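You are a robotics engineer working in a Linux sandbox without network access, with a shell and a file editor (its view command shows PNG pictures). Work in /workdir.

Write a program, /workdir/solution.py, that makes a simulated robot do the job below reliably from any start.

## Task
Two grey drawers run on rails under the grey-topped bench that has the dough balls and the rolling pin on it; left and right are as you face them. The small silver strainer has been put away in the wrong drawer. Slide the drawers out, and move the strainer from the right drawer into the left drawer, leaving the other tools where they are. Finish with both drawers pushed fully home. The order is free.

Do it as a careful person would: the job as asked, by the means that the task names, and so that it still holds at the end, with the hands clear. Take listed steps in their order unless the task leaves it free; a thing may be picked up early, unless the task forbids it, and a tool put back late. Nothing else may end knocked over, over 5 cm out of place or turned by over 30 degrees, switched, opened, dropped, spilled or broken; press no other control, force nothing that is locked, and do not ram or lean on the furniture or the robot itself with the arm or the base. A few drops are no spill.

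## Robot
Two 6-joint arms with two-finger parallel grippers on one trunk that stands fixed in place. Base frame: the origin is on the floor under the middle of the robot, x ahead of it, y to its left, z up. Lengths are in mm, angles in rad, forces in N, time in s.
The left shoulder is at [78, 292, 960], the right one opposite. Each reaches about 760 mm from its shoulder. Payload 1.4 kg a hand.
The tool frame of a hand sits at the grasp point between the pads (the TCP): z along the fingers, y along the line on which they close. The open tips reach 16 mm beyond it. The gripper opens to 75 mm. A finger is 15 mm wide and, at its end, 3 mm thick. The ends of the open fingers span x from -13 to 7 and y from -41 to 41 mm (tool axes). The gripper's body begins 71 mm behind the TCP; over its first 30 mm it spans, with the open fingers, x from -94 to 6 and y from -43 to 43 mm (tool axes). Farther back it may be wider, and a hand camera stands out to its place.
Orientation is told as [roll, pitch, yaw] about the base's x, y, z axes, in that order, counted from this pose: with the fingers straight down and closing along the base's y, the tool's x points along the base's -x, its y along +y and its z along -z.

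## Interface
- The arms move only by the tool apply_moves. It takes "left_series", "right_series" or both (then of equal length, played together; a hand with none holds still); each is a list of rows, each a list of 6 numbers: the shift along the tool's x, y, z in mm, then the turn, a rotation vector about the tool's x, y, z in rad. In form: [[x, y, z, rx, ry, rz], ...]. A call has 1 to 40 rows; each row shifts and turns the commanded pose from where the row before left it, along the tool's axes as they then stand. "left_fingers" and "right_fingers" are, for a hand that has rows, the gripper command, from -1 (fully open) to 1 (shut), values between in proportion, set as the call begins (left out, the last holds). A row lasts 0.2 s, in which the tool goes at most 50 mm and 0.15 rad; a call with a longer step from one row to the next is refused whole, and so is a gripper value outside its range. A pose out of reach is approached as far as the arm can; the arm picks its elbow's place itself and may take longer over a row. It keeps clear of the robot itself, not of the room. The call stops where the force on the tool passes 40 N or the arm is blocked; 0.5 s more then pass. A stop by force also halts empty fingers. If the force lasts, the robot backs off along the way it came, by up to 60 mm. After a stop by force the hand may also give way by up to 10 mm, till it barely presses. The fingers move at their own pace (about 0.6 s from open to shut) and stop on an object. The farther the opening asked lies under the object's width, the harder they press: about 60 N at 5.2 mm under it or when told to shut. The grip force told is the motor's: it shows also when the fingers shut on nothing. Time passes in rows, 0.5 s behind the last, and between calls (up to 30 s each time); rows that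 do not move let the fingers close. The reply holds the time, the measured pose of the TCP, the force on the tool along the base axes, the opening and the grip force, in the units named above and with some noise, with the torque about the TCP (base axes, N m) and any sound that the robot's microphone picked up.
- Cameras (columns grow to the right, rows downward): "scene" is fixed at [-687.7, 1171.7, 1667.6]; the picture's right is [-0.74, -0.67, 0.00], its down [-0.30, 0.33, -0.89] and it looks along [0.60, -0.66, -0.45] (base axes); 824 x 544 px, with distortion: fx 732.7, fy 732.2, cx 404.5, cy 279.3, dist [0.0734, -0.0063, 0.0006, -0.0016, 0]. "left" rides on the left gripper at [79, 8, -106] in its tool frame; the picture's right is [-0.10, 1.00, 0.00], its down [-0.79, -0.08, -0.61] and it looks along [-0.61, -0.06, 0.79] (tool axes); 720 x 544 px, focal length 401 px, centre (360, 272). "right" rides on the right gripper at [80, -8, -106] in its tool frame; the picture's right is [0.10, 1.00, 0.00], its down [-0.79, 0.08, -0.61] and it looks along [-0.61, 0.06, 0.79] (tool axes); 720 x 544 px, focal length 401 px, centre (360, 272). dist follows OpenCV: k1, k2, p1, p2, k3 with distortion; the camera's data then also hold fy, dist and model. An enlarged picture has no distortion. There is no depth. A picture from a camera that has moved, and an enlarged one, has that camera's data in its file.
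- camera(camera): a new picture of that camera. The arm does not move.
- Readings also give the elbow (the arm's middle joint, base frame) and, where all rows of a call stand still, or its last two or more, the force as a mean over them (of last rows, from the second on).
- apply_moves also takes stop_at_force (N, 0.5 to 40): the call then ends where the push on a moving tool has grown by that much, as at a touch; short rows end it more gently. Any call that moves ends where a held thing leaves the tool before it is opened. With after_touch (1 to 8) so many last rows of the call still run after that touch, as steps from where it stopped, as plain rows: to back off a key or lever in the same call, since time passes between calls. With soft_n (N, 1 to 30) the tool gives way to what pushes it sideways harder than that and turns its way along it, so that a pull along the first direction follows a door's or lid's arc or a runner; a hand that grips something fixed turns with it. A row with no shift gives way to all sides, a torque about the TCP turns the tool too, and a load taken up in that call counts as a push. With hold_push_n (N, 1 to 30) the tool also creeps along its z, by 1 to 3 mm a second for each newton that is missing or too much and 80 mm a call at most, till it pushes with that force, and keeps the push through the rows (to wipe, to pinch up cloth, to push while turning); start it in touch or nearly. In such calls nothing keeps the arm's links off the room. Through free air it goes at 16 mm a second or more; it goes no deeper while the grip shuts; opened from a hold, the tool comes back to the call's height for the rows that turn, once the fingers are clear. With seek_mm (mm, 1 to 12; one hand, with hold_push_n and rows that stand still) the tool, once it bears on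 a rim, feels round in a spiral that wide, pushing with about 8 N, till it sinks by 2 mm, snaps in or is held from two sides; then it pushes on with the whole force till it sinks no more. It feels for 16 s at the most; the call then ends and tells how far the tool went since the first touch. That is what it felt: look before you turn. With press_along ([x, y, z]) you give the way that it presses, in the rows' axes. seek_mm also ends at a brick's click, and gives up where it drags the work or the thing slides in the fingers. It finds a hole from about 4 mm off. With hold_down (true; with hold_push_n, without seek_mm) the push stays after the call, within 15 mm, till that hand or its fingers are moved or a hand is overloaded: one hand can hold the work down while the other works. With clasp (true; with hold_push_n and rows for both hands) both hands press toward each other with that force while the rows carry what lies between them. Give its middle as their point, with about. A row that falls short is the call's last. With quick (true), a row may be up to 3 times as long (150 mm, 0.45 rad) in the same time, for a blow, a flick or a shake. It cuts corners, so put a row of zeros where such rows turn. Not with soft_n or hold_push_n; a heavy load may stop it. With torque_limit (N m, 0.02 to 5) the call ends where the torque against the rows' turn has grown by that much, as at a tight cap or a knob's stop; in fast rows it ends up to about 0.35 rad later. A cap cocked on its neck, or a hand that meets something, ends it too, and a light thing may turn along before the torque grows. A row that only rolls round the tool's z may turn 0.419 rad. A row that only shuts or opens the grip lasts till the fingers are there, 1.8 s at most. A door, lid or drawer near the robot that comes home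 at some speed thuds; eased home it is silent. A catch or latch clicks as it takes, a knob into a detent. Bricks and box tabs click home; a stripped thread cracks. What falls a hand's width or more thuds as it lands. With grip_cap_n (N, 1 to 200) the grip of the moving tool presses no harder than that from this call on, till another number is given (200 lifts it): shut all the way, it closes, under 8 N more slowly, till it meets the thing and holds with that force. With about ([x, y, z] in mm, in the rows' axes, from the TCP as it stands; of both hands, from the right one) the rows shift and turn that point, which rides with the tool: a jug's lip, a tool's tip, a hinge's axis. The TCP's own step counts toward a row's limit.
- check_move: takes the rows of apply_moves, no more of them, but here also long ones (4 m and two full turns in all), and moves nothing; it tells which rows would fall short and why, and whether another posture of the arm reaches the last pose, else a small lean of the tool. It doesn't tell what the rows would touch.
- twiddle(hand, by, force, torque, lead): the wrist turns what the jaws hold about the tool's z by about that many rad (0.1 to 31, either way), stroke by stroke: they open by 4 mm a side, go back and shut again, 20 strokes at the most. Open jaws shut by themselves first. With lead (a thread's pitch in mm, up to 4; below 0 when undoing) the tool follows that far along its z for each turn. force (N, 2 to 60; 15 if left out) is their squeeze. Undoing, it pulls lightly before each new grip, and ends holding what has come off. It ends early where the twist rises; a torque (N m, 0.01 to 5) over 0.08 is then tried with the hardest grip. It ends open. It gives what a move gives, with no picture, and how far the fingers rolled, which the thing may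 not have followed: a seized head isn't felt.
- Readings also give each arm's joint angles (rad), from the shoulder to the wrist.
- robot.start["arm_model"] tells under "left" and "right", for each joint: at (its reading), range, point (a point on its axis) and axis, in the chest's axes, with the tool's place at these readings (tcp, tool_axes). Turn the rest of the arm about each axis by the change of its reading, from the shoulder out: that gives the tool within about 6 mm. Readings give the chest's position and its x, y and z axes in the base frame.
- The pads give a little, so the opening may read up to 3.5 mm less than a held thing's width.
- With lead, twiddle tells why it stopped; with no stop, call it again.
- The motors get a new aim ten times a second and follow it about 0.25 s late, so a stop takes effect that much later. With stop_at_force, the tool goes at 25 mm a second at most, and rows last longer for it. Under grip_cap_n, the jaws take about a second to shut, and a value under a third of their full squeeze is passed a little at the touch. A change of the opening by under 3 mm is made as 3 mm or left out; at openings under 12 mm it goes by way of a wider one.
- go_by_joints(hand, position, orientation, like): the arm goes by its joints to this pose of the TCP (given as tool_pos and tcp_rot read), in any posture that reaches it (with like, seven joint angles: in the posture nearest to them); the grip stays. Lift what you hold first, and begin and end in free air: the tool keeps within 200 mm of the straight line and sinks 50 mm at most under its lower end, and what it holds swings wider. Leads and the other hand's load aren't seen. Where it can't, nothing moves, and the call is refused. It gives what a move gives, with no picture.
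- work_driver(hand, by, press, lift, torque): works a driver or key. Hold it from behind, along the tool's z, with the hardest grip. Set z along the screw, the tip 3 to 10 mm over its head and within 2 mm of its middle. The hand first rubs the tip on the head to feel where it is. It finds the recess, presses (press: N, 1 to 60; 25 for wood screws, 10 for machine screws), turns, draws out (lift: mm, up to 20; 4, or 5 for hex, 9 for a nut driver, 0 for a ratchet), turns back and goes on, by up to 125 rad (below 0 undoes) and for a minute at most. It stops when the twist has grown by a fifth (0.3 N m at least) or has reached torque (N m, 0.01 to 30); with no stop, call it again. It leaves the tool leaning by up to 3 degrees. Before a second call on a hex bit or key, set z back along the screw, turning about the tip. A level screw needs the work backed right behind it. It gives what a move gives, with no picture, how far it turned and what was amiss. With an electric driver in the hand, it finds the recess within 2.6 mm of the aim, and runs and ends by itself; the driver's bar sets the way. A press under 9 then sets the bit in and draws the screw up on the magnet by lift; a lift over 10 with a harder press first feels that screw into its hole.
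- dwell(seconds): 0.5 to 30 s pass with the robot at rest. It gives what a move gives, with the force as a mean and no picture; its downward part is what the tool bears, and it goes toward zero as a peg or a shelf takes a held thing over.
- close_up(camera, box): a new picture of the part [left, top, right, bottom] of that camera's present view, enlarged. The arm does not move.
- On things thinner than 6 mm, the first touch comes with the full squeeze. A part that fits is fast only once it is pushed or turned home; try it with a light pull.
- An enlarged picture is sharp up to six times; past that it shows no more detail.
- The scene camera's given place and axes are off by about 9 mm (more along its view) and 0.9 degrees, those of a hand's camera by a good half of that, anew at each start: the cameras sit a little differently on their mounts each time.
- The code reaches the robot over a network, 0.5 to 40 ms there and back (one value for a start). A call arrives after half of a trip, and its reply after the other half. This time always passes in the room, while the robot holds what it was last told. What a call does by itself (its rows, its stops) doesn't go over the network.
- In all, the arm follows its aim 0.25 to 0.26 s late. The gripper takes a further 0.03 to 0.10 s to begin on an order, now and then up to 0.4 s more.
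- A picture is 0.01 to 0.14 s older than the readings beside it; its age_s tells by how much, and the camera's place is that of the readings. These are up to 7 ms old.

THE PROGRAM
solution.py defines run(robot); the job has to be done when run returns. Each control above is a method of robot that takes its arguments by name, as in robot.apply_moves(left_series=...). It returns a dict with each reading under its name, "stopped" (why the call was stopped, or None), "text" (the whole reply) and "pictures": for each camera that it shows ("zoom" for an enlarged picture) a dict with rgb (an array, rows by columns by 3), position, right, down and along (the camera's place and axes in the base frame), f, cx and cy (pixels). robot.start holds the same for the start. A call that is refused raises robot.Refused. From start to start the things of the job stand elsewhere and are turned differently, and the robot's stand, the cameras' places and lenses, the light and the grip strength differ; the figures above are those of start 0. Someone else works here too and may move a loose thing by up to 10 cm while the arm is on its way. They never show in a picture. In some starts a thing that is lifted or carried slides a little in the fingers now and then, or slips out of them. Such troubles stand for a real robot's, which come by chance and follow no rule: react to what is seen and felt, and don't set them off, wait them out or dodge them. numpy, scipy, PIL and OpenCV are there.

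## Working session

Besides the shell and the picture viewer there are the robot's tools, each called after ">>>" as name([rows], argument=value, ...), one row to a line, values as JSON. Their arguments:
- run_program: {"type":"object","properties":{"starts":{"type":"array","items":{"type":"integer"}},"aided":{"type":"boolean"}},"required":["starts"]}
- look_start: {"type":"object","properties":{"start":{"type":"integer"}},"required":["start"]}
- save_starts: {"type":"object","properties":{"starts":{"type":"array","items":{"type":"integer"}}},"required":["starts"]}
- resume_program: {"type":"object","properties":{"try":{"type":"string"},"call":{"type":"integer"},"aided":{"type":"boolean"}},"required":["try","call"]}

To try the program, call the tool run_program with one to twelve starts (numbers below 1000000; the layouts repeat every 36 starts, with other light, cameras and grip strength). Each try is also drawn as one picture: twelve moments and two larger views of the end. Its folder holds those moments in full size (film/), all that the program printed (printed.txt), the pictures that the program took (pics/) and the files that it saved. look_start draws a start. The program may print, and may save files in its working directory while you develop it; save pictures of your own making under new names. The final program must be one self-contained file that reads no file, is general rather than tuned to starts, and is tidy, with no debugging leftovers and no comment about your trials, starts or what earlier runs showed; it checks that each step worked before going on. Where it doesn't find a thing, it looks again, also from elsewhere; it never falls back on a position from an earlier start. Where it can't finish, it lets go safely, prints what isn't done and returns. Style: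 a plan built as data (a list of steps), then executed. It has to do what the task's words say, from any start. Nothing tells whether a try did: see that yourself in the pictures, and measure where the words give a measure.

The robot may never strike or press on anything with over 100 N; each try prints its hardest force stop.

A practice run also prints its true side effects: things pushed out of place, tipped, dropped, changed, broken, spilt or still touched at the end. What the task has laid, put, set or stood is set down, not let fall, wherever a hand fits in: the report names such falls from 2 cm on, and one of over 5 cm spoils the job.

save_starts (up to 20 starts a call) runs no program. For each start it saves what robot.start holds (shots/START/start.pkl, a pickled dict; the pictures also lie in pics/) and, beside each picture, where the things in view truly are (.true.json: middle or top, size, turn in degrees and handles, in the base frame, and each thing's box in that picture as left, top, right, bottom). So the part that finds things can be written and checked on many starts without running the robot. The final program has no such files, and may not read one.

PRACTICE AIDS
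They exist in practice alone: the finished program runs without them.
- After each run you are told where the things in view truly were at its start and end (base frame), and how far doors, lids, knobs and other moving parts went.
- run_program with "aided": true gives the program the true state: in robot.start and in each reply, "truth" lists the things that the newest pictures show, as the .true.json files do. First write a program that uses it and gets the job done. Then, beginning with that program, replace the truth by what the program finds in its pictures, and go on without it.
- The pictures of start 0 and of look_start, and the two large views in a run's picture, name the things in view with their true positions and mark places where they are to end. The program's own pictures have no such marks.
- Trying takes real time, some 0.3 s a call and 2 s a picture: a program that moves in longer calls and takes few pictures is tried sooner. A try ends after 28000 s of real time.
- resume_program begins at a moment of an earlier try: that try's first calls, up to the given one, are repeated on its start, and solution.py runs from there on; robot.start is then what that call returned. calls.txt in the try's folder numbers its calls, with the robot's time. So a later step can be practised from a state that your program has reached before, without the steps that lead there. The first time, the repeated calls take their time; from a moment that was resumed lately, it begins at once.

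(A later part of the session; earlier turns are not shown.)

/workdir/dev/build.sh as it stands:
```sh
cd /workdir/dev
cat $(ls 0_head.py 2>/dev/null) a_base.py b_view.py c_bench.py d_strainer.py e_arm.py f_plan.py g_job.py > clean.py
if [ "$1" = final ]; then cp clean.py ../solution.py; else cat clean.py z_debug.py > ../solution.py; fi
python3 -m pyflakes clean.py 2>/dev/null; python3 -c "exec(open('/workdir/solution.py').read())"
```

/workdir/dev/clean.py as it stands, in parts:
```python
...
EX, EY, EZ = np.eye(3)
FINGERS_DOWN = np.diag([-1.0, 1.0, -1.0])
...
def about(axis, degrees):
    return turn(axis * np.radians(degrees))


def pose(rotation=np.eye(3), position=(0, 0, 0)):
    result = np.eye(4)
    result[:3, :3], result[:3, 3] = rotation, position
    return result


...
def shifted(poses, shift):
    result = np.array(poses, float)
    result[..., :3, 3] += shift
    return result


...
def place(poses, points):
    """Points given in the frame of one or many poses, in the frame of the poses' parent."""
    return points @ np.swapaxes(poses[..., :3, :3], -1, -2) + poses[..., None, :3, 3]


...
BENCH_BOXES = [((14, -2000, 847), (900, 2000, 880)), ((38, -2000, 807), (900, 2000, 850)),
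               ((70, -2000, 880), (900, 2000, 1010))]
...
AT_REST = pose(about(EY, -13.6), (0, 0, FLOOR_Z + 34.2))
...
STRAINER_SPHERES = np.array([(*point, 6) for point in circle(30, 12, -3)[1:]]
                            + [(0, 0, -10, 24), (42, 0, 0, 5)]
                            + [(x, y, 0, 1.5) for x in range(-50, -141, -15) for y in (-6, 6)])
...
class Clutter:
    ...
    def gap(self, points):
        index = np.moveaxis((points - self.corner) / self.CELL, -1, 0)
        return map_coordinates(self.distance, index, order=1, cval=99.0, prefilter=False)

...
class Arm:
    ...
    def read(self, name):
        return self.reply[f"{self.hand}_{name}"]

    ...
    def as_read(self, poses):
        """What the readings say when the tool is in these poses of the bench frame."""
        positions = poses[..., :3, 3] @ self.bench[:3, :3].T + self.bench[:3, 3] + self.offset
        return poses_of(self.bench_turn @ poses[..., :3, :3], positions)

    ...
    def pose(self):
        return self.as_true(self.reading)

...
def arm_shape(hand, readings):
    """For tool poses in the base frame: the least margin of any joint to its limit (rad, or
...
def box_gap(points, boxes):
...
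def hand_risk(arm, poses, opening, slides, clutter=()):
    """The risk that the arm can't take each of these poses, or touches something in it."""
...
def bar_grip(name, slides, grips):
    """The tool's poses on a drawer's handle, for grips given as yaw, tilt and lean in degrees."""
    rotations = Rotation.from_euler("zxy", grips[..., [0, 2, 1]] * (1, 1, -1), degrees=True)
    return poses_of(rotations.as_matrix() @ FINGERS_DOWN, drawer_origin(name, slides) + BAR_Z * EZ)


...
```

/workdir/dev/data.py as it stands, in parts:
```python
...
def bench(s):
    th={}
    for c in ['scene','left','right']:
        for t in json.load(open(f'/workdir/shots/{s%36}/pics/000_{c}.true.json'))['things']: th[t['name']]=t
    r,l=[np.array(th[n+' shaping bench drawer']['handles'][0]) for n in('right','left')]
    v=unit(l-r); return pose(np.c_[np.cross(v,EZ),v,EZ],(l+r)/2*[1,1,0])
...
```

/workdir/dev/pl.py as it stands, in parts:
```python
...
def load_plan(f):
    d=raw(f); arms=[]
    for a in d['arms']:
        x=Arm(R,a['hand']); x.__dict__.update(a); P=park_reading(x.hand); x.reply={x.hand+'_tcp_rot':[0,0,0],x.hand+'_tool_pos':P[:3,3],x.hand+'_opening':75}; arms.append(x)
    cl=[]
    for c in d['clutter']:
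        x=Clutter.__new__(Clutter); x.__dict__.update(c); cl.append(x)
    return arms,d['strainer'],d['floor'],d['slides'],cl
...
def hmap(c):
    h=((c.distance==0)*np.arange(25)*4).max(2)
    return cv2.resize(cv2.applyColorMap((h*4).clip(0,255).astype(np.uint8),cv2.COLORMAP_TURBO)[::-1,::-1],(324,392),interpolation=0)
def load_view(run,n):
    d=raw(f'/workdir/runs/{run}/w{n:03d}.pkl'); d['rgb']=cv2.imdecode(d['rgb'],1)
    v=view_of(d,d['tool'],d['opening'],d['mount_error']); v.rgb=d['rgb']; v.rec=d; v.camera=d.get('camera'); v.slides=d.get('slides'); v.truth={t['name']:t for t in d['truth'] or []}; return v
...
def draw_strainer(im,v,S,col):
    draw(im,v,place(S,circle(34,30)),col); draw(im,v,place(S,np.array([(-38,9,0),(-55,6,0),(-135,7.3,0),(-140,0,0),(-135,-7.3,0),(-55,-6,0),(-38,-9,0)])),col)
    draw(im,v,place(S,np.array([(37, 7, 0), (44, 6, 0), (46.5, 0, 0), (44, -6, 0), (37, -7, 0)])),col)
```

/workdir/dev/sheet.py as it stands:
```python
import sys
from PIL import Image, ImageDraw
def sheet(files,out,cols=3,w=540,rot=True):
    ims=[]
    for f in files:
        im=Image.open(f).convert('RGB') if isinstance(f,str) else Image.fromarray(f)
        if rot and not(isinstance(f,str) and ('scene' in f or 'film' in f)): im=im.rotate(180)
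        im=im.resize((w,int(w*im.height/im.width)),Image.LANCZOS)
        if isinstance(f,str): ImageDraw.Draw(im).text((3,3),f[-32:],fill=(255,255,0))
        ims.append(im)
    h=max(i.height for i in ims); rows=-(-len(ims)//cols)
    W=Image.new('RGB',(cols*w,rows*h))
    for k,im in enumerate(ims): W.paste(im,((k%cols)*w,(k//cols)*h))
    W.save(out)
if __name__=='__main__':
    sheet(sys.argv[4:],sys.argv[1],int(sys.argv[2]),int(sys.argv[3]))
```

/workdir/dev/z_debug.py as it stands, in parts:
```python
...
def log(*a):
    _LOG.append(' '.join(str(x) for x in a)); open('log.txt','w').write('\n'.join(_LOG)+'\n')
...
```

View /workdir/runs/012_start95/pics/425_zoom.png

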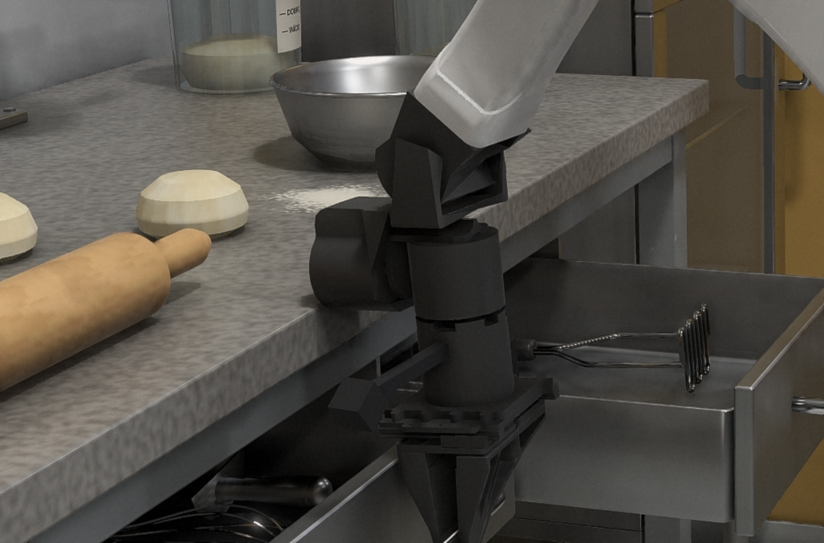

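```bash
cd /workdir/dev && cat > t27.py <<'EOF'
exec(open('pl.py').read())
np.set_printoptions(suppress=True,precision=1,linewidth=200)
arms,S,floor,slides,cl=load_plan('../runs/011_start95/'+[f for f in __import__('os').listdir('../runs/011_start95') if f.startswith('plan')][0])
a=arms[0]; print(a.bench[:3,3])
R0=pose(Rotation.from_euler('xyz',[-0.005,-0.026,-1.519]).as_matrix()@FINGERS_DOWN,[436.6,282.6,740.7])
m,c,r=arm_shape('left',R0); c=place(np.linalg.inv(a.bench),c); print(m,c,box_gap(c,BENCH_BOXES)-r)
for t in (10,1,-3):
    g=bar_grip('left',{'left':87,'right':264},np.array([[-90.,t,0]])); m,c,r=arm_shape('left',a.as_read(g)); c=place(np.linalg.inv(a.bench),c); print(t,c[0,0],box_gap(c,BENCH_BOXES)-r,hand_risk(a,g,12,{'left':87,'right':264}))
EOF
python3 t27.py
```

```text
[524.4  97.5   0. ]
0.6809678332369082 [[ -18.1  134.9  908. ]
 [ -85.4  144.9  982. ]
 [-140.2  152.9 1033.6]] [ -7.4  94.5 166.6]
10 [-57.5 126.9 928.6] [[ 36.5 137.9 214. ]] [0.1]
1 [-30.  128.9 922.1] [[ 10.9 112.7 183.7]] [0.3]
-3 [-18.2 129.8 917.9] [[ -0.3 101.6 169.3]] [1.6]
```

```bash
cd /workdir && grep -n "29[3-6]\.[0-9] s" runs/011_start72/calls.txt | head; cat > solution.py <<'EOF'
def run(robot):
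    print({k: v for k, v in robot.start.items() if k.startswith('left_')})
    for rows in ([[0,0,4,0,0,0]]*8, [[0,4,0,0,0,0]]*8, [[0,-4,0,0,0,0]]*8):
        print(robot.check_move(left_series=rows)["text"])
EOF
```

```text
357:357 294.6 s apply_moves
358:358 296.3 s go_by_joints
359:359 296.6 s check_move
```

>>> resume_program(try="011_start72", call=357)

```text
start 72: the program ran to its end; ended at 295 s after 3 calls; force stops 0; side effects: none; picture: runs/013_start72/film.png
truly, at the start (base frame, mm): right shaping bench drawer middle [740.0, -130.0, 723.0], slid to 0.0 (shut 0.0, open 320.0); left shaping bench drawer middle [740.0, 230.0, 723.0], slid to 0.0 (shut 0.0, open 320.0)
truly, at the end (base frame, mm): right shaping bench drawer middle [427.0, -130.0, 723.0], slid to 312.6 (shut 0.0, open 320.0); left shaping bench drawer middle [431.0, 230.0, 723.0], slid to 309.2 (shut 0.0, open 320.0); tea strainer middle [510.0, 287.0, 720.0], turned 0.0 degrees; left shaping bench drawer inside top [513.0, 230.0, 696.0], turned -90.0 degrees; flour scoop middle [513.0, 130.0, 717.0], turned 179.0 degrees; whisk middle [513.0, 230.0, 723.0], turned 179.0 degrees; wooden spoon middle [509.0, -45.0, 704.0], turned -178.0 degrees; potato masher middle [509.0, -245.0, 726.0], turned -178.0 degrees
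truly, parts that move: right shaping bench drawer slides from 0 (shut) to 320 (open) mm: 0 at the start, 0 to 312.6 on the way, 312.6 at the end; left shaping bench drawer slides from 0 (shut) to 320 (open) mm: 0 at the start, 0 to 309.2 on the way, 309.2 at the end
{'left_tool_pos': [250.4, 228.0, 818.1], 'left_tcp_rot': [0.279, -0.061, -1.629], 'left_wrist_force': [1.1, 1.0, 2.4], 'left_torque': [-0.01, 0.05, 0.01], 'left_opening': 74.7, 'left_grip_force': 0.1, 'left_joint angles': [0.628, -0.199, 0.0, 2.735, 0.337, 1.67, -1.005], 'left_elbow': [34.0, 319.1, 1218.9]}
every row is in reach
every row is in reach
left hand would fall short: row 2, 3, 4, 5, 6, 7, 8 (row 2: the arm would meet the robot's body; short by 4.0 mm and 0.0 rad; no clear posture reaches the last pose from here; it does with the tool turned by [0.035, 0.524, -0.035] rad about the base axes)
```

```bash
cd /workdir/dev && sh build.sh; cd ../runs; grep -A24 "^HAND 22" 011_start103/log.txt | cut -c1-140; grep -n " 20[5-9]\.[0-9] s" 011_start74/calls.txt; cd ../dev; cat > t28.py <<'EOF'
exec(open('pl.py').read())
np.set_printoptions(suppress=True,precision=1,linewidth=200)
import glob
arms,S,floor,slides,cl=load_plan(sorted(glob.glob('../runs/011_start74/plan*'))[0])
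P=pose(about(EZ,-90),(-157.8,68,0))@AT_REST
for dz in (0,10,20,30,40):
    c=place(shifted(P,dz*EZ),STRAINER_SPHERES[:,:3]); print(dz,(cl[0].gap(c)-STRAINER_SPHERES[:,3]).min())
ims=[]
for n in (15,16,18):
    v=load_view('011_start74',n); im=v.rgb.copy(); draw_strainer(im,v,P,(0,255,0)); ims.append(im)
h=hmap(cl[0]); ims.append(cv2.copyMakeBorder(h,0,544-392,0,720-324,0))
cv2.imwrite('../pics/a.png',np.vstack([np.hstack(ims[:2]),np.hstack(ims[2:])])[...,::-1])
EOF
python3 t28.py
```

```text
HAND 22 17.2 [314.5, 311.7] [587.0, -171.0, 720.0] 6.0 2 [694.0, 747.0]
  r 165.8 2 [ -47.3 -173.7  723.8] lag [-0.6 -0.4 -2.4] [-0.2 -0.1 -0.2] F [ 0.2  1.  -1.1] op 17.2 31.8
  r 166.7 2 [ -50.9 -175.1  728.1] lag [-3.9 -2.4 -9.6] [-0.5  0.9 -0.2] F [ 7.9  2.3 -4.4] op 17.2 32.3
  follow miss [-3.2 -2.1 -9.9]
  r 167.6 2 [ -60.5 -175.9  736.6] lag [-4.2 -3.7 -8.1] [-0.5  1.2 -0.1] F [ 8.9  3.1 -4.5] op 17.2 32.2
  r 168.6 2 [ -70.8 -173.4  742.2] lag [-5.3 -2.4 -8.6] [-0.5  1.4  0.2] F [ 3.2  0.7 -1.9] op 17.2 32.5
  r 169.5 2 [ -77.5 -172.   749.4] lag [-3.3 -0.9 -8.3] [-0.3  1.3  0.2] F [ 4.2  0.5 -2.5] op 17.2 32.3
  r 170.6 3 [ -87.3 -174.1  756.7] lag [-2.9 -2.3 -7.8] [-0.3  1.3  0.2] F [ 4.4  1.7 -2. ] op 17.2 32.1
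  r 171.6 2 [ -97.9 -172.2  762.6] lag [-3.5 -1.3 -8.4] [-0.3  1.3  0.2] F [ 4.3  0.4 -1.8] op 17.2 31.9
  follow miss [-0.2  0.8 -0.4]
  r 172.5 2 [ -97.5 -172.   772.2] lag [-3.2 -1.  -9.2] [-0.2  1.   0.2] F [ 5.4  1.2 -3.4] op 17.2 31.1
  r 174.6 0 [ -98.  -172.9  782.3] lag [-0.1  0.  -0.9] [-0.   0.1 -0. ] F [ 0.1 -0.9  0. ] op 0.0 5.5
TROUBLE in run_rows the right arm was stopped: stopped in row 2 (right hand): the held thing left the tool; the commanded pose is now the me
TROUBLE in command the right arm was stopped: stopped in row 2 (right hand): the held thing left the tool; the commanded pose is now the mea
TROUBLE in follow the right arm was stopped: stopped in row 2 (right hand): the held thing left the tool; the commanded pose is now the meas
  r 175.9 4 [ -98.  -172.9  782.3] lag [-0.1  0.  -0.9] [-0.   0.1 -0. ] F [ 0.3 -0.5 -0.4] op 0.0 5.3
HAND 23 0.0 [314.5, 311.7] [508.0, -170.0, 720.0] 2.0 3 [694.0, 745.0]
  r 176.6 0 [ -98.  -173.   782.3] lag [ 0.  -0.1  0. ] [-0.  -0.  -0.1] F [ 0.2 -0.4  0.5] op 0.0 5.9
  r 178.2 4 [ -98.  -173.1  782.3] lag [ 0.  -0.2  0. ] [-0.  -0.  -0.1] F [-0.1  0.3  0. ] op 26.1 0.0
HAND 24 26.1 [314.5, 311.7] [508.0, -170.0, 720.0] 2.0 3 [694.0, 745.0]
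  r 179.1 2 [-102.5 -174.5  791.3] lag [-4.5 -1.6 -8.6] [-0.3  1.1  0. ] F [ 0.6  0.4 -3.9] op 26.1 0.1
  r 180.2 3 [ -98.4 -173.4  813.3] lag [-3.1 -1.3 -9.3] [-0.3  0.8  0.1] F [ 1.2 -0.7 -3.3] op 26.1 0.1
  r 181.4 3 [ -98.4 -173.2  833.3] lag [-3.3 -1.3 -9.3] [-0.3  0.8  0.1] F [ 0.   0.1 -1.9] op 26.1 0.1
  follow miss [-0.4 -0.1 -1.7]
  r 182.5 0 [ -98.4 -173.4  832.4] lag [ 0.  -0.2 -0.9] [-0.   0.1  0. ] F [-3.6 -1.4 -0.8] op 26.1 0.1
258:258 205.1 s apply_moves
259:259 205.1 s check_move
260:260 206.0 s apply_moves
261:261 206.0 s check_move
262:262 206.9 s apply_moves
263:263 206.9 s check_move
264:264 207.8 s apply_moves
265:265 207.8 s check_move
266:266 208.8 s apply_moves
267:267 209.5 s go_by_joints
0 4.066401362517354
10 1.3063831268800126
20 -0.9450703112086924
30 -1.5
40 -0.9450703112086924
```

View /workdir/pics/a.png

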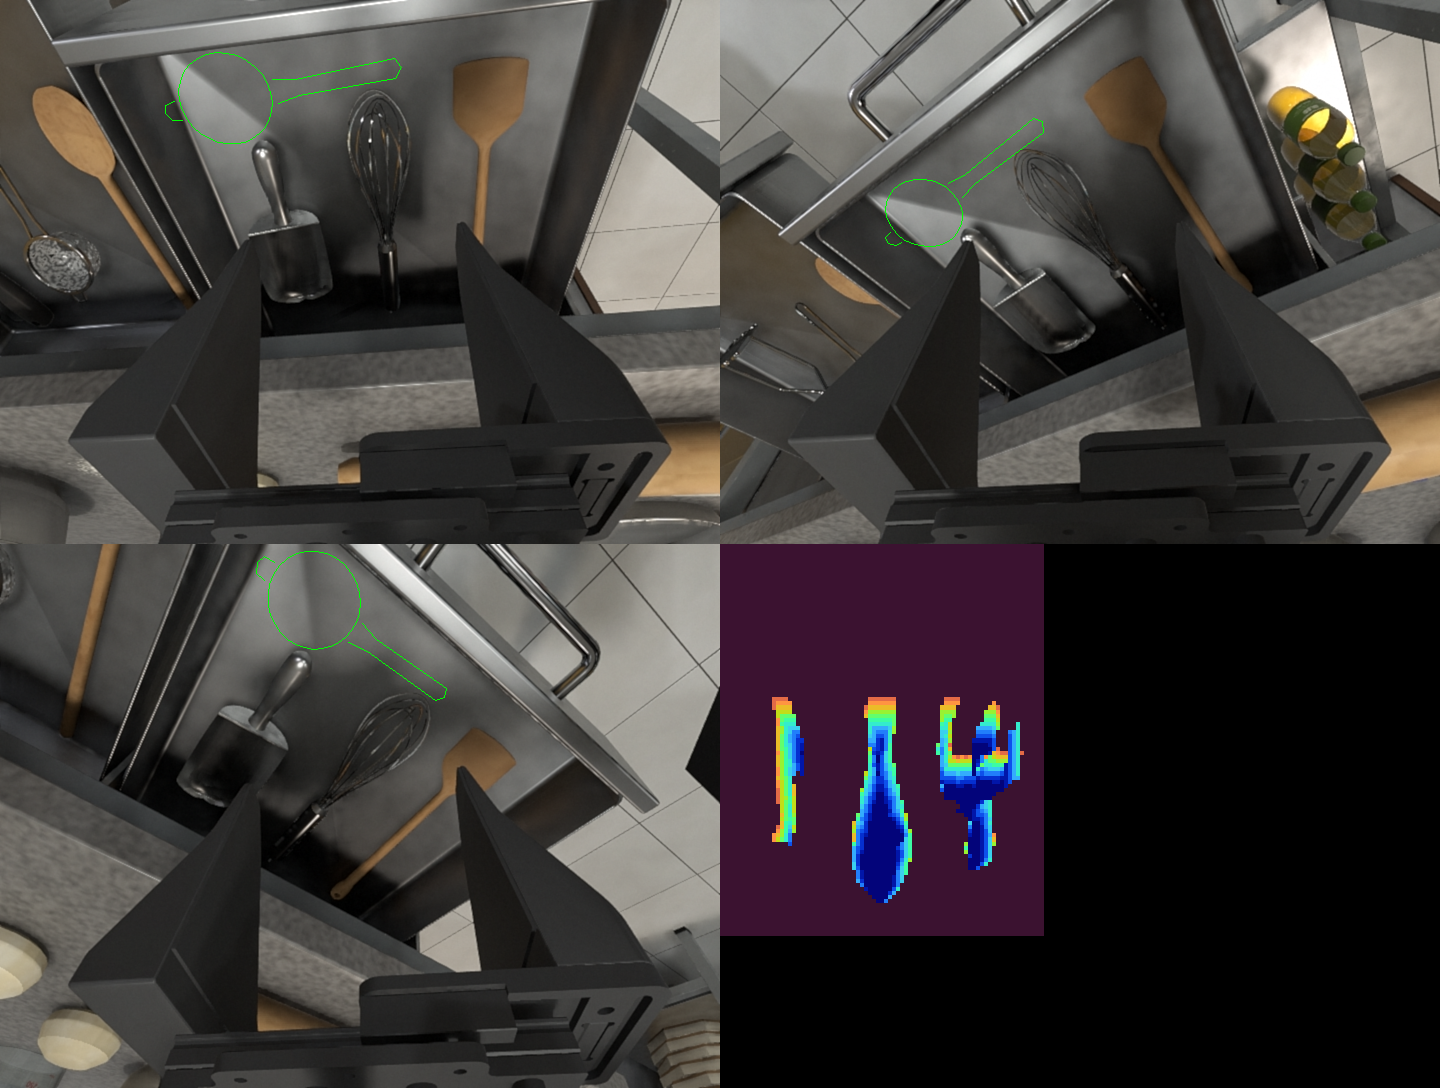

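```bash
cd /workdir && grep -n " 19[6-9]\.[0-9] s" runs/011_start74/calls.txt | head -3; cat > solution.py <<'EOF'
import numpy as np, cv2
from scipy.spatial.transform import Rotation
def run(robot):
    ims = []
    R = Rotation.from_euler("xyz", robot.start["left_tcp_rot"]).as_matrix() @ np.diag([-1, 1, -1.])
    for k in range(6):
        r = robot.camera(camera="left")
        ims.append(r["pictures"]["left"]["rgb"])
        print([(t["centre"], t["yaw"], t["tilt"]) for t in r["truth"] if t["name"] == "tea strainer"])
        r = robot.apply_moves(left_series=[list(R.T @ [0, 0, -3.0]) + [0, 0, 0]] * 2)
        print(r["left_tool_pos"], r["left_opening"], r["left_grip_force"], r["stopped"])
    cv2.imwrite("sheet.png", cv2.resize(np.vstack([np.hstack(ims[:3]), np.hstack(ims[3:])]), None, fx=0.75, fy=0.75)[..., ::-1])
EOF
```

```text
240:240 196.6 s apply_moves
241:241 196.6 s check_move
242:242 197.5 s apply_moves
```

>>> resume_program(try="011_start74", call=262, aided=true)

```text
start 74: the program ran to its end; ended at 212 s after 12 calls; force stops 0; side effects: tea strainer was let fall 3 cm into its place; picture: runs/014_start74/film.png
truly, at the start (base frame, mm): right shaping bench drawer middle [827.0, 360.0, 723.0], slid to 0.0 (shut 0.0, open 320.0); left shaping bench drawer middle [573.0, 615.0, 723.0], slid to 0.0 (shut 0.0, open 320.0); dough ball middle [721.0, 509.0, 899.0]; rolling pin middle [431.0, 686.0, 908.0], turned -45.0 degrees
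truly, at the end (base frame, mm): right shaping bench drawer middle [601.0, 134.0, 723.0], slid to 320.0 (shut 0.0, open 320.0); left shaping bench drawer middle [388.0, 431.0, 723.0], slid to 260.9 (shut 0.0, open 320.0); tea strainer middle [392.0, 321.0, 722.0], turned -12.0 degrees; left shaping bench drawer inside top [446.0, 489.0, 696.0], turned -45.0 degrees; flour scoop middle [517.0, 418.0, 717.0], turned -137.0 degrees; whisk middle [446.0, 489.0, 723.0], turned -136.0 degrees; wooden spatula middle [376.0, 559.0, 702.0], turned -133.0 degrees; wooden spoon middle [617.0, 292.0, 704.0], turned -133.0 degrees; rolling pin middle [431.0, 686.0, 908.0], turned -45.0 degrees; dough ball middle [721.0, 509.0, 899.0]; potato masher middle [759.0, 151.0, 726.0], turned -133.0 degrees
truly, parts that move: right shaping bench drawer slides from 0 (shut) to 320 (open) mm: 0 at the start, 0 to 320 on the way, 320 at the end; left shaping bench drawer slides from 0 (shut) to 320 (open) mm: 0 at the start, 0 to 260.9 on the way, 260.9 at the end
[([397.0, 327.0, 768.0], -44.0, 8)]
[383.4, 343.9, 764.0] 16.3 32.2 None
[([397.0, 328.0, 762.0], -44.0, 8)]
[384.0, 343.1, 759.8] 16.3 31.7 None
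[([398.0, 327.0, 759.0], -44.0, 10)]
[384.4, 343.6, 752.5] 10.6 0.1 stopped in row 2 (left hand): the held thing left the tool; the commanded pose is now the measured one
[([392.0, 322.0, 722.0], -12.0, 54)]
[385.3, 344.1, 749.5] 0.0 36.1 None
[([392.0, 321.0, 722.0], -12.0, 54)]
[386.1, 344.0, 743.3] 0.0 36.2 None
[([392.0, 321.0, 722.0], -12.0, 54)]
[386.2, 344.4, 737.7] 0.0 36.5 None
```

View /workdir/runs/014_start74/sheet.png

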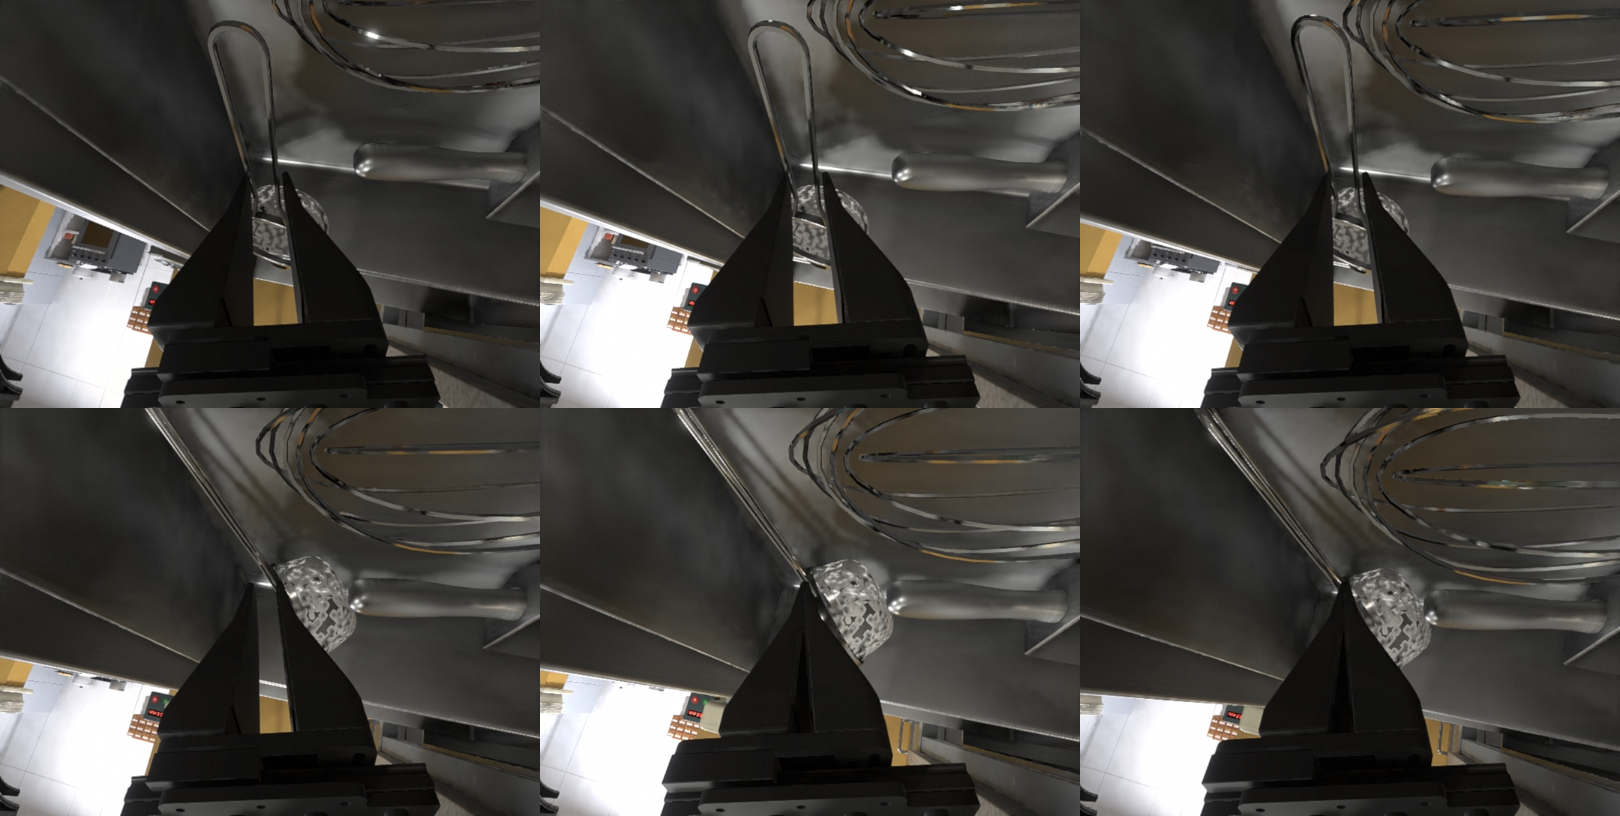

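```bash
cd /workdir/dev && sh build.sh
```

```text
(no output)
```

```bash
cd /workdir/dev && cat > t29.py <<'EOF'
exec(open('pl.py').read())
ims=[]
for a in sys.argv[1:]:
    run,ns=a.split(':')
    for n in map(int,ns.split(',')):
        v=load_view(run,n); im=v.rgb.copy()
        if 'expected' in v.rec: draw_strainer(im,v,v.rec['expected'],(255,0,0)); draw_strainer(im,v,v.rec['seen'],(0,255,0))
        ims.append(im)
while len(ims)%3: ims.append(ims[0]*0)
cv2.imwrite('../pics/a.png',cv2.resize(np.vstack([np.hstack(ims[k:k+3]) for k in range(0,len(ims),3)]),None,fx=.8,fy=.8,interpolation=cv2.INTER_AREA)[...,::-1])
EOF
python3 t29.py 011_start75:26,37,48 011_start74:25 011_start72:26 011_start95:26
```

```text
(no output)
```

View /workdir/pics/a.png

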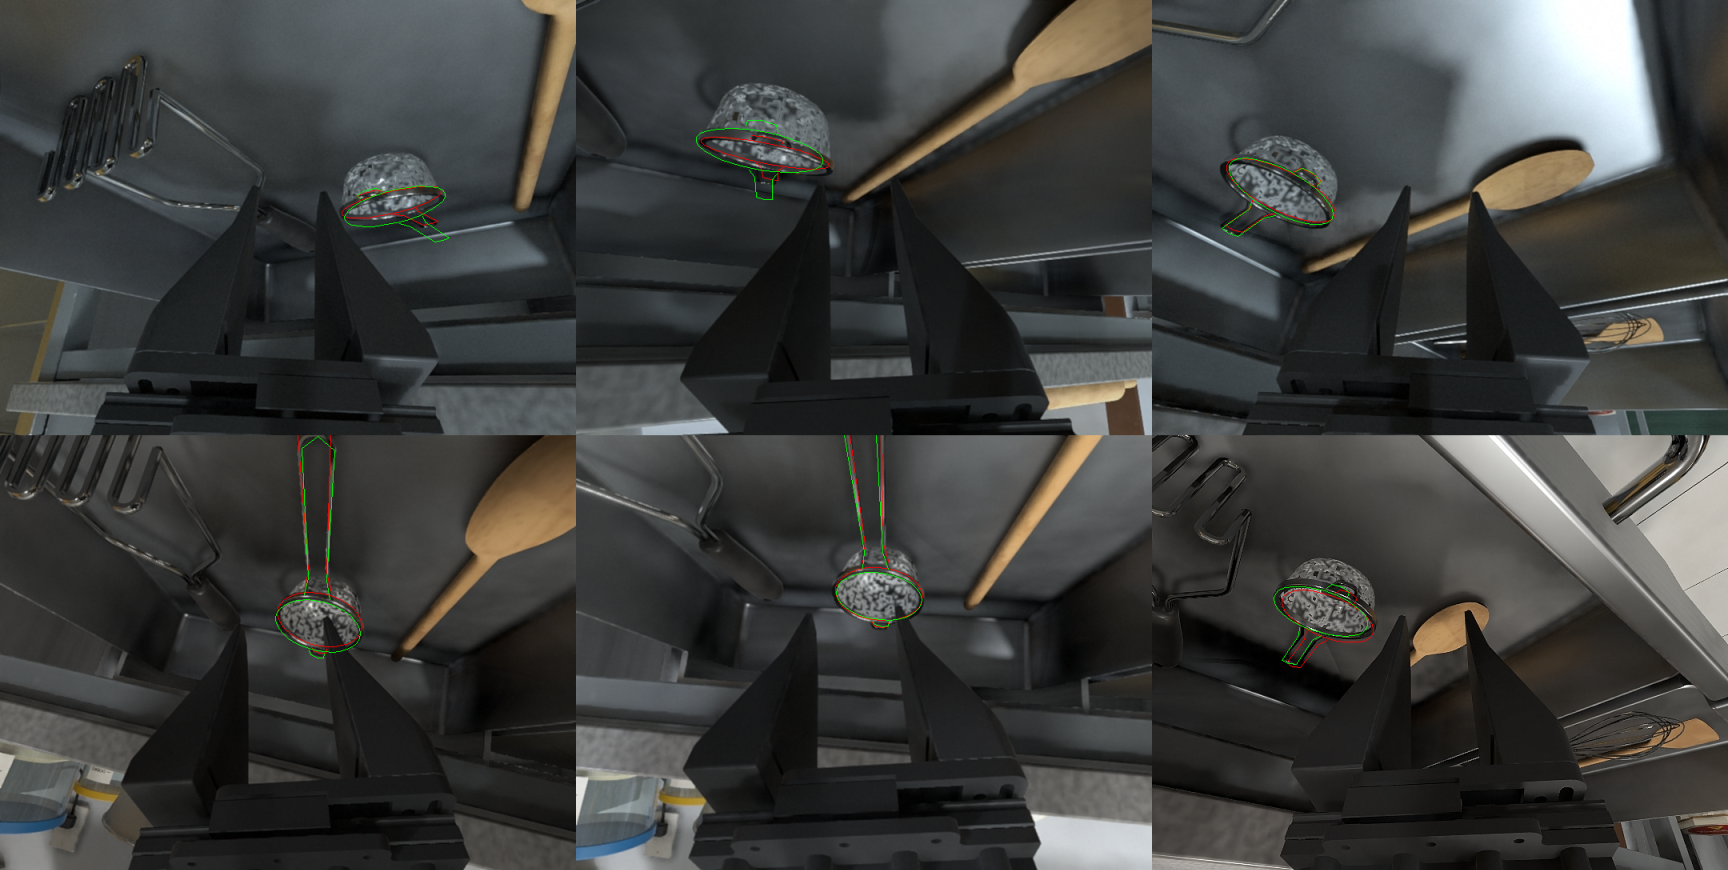

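```bash
cd /workdir/dev && cat > fin.py <<'EOF'
# final survey picture of each run
exec(open('pl.py').read())
import glob,re as _re
ims=[]
for d in sorted(glob.glob(f'/workdir/runs/{sys.argv[1]}_start*'),key=lambda p:int(p.split('start')[-1])):
    run=d.split('/')[-1]; L=[l for l in open(d+'/log.txt') if l.startswith('STRAINER')]
    if not L: continue
    n=int(_re.findall(r'\d+',L[-1])[0]); v=load_view(run,n); im=v.rgb[:400,60:660][::-1,::-1].copy()
    cv2.putText(im,run.split('start')[1],(10,390),0,1.2,(255,255,0),2); ims.append(cv2.resize(im,(450,300),interpolation=cv2.INTER_AREA))
while len(ims)%4: ims.append(ims[0]*0)
cv2.imwrite('../pics/a.png',np.vstack([np.hstack(ims[k:k+4]) for k in range(0,len(ims),4)])[...,::-1])
EOF
python3 fin.py 011; for s in 72 73 75 76 79 84 92 93 95 97 103; do grep "^STRAINER" ../runs/011_start$s/log.txt | tail -1; done
```

```text
STRAINER [29, 30, 31, 32] [-17.6 235.2 732.5] -1 [14.3  0.3 55.5] [2.8 0.1] 0.59 0.68 1.7s
STRAINER [24, 25, 26, 27] [-208.5   79.1  729.8] -81 [13.1  0.7 55.8] [0.1 0.1] 0.65 0.77 1.9s
STRAINER [51, 52, 53, 54] [-190.6  133.7  730.1] 173 [ 3.5 -0.2 57.2] [ 0.2 24.1] 0.67 0.73 1.7s
STRAINER [29, 30, 31, 32] [-70.6 236.2 730.5] -1 [13.6 -0.  55.7] [ 0.8 -0.2] 0.70 0.76 1.9s
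STRAINER [26, 27, 28, 29] [-194.   241.7  730. ] -179 [13.  -1.  55.8] [0.3 0.5] 0.58 0.68 1.8s
STRAINER [28, 29, 30, 31] [-47.8 233.5 730.7] -11 [13.5  0.4 55.7] [1.  0.1] 0.67 0.72 1.9s
STRAINER [25, 26, 27, 28] [-176.3  273.7  732.7] 62 [14.4  0.5 55.5] [3.  0.1] 0.62 0.68 2.0s
STRAINER [25, 26, 27, 28] [-198.5   56.6  729.2] -92 [11.8 18.6 52.9] [-0.   0.9] 0.57 0.71 1.8s
STRAINER [29, 30, 31, 32] [-125.5  244.1  730. ] -176 [13.2 -1.  55.7] [0.3 0.1] 0.60 0.68 1.7s
STRAINER [24, 25, 26, 27] [-181.   127.7  731.6] 135 [-5.3 -0.3 57.1] [ 1.7 47.1] 0.68 0.73 1.8s
STRAINER [38, 39, 40, 41] [-98.2 246.9 730. ] 89 [-2.   0.7 57.3] [-0.  37.2] 0.73 0.73 1.7s
```

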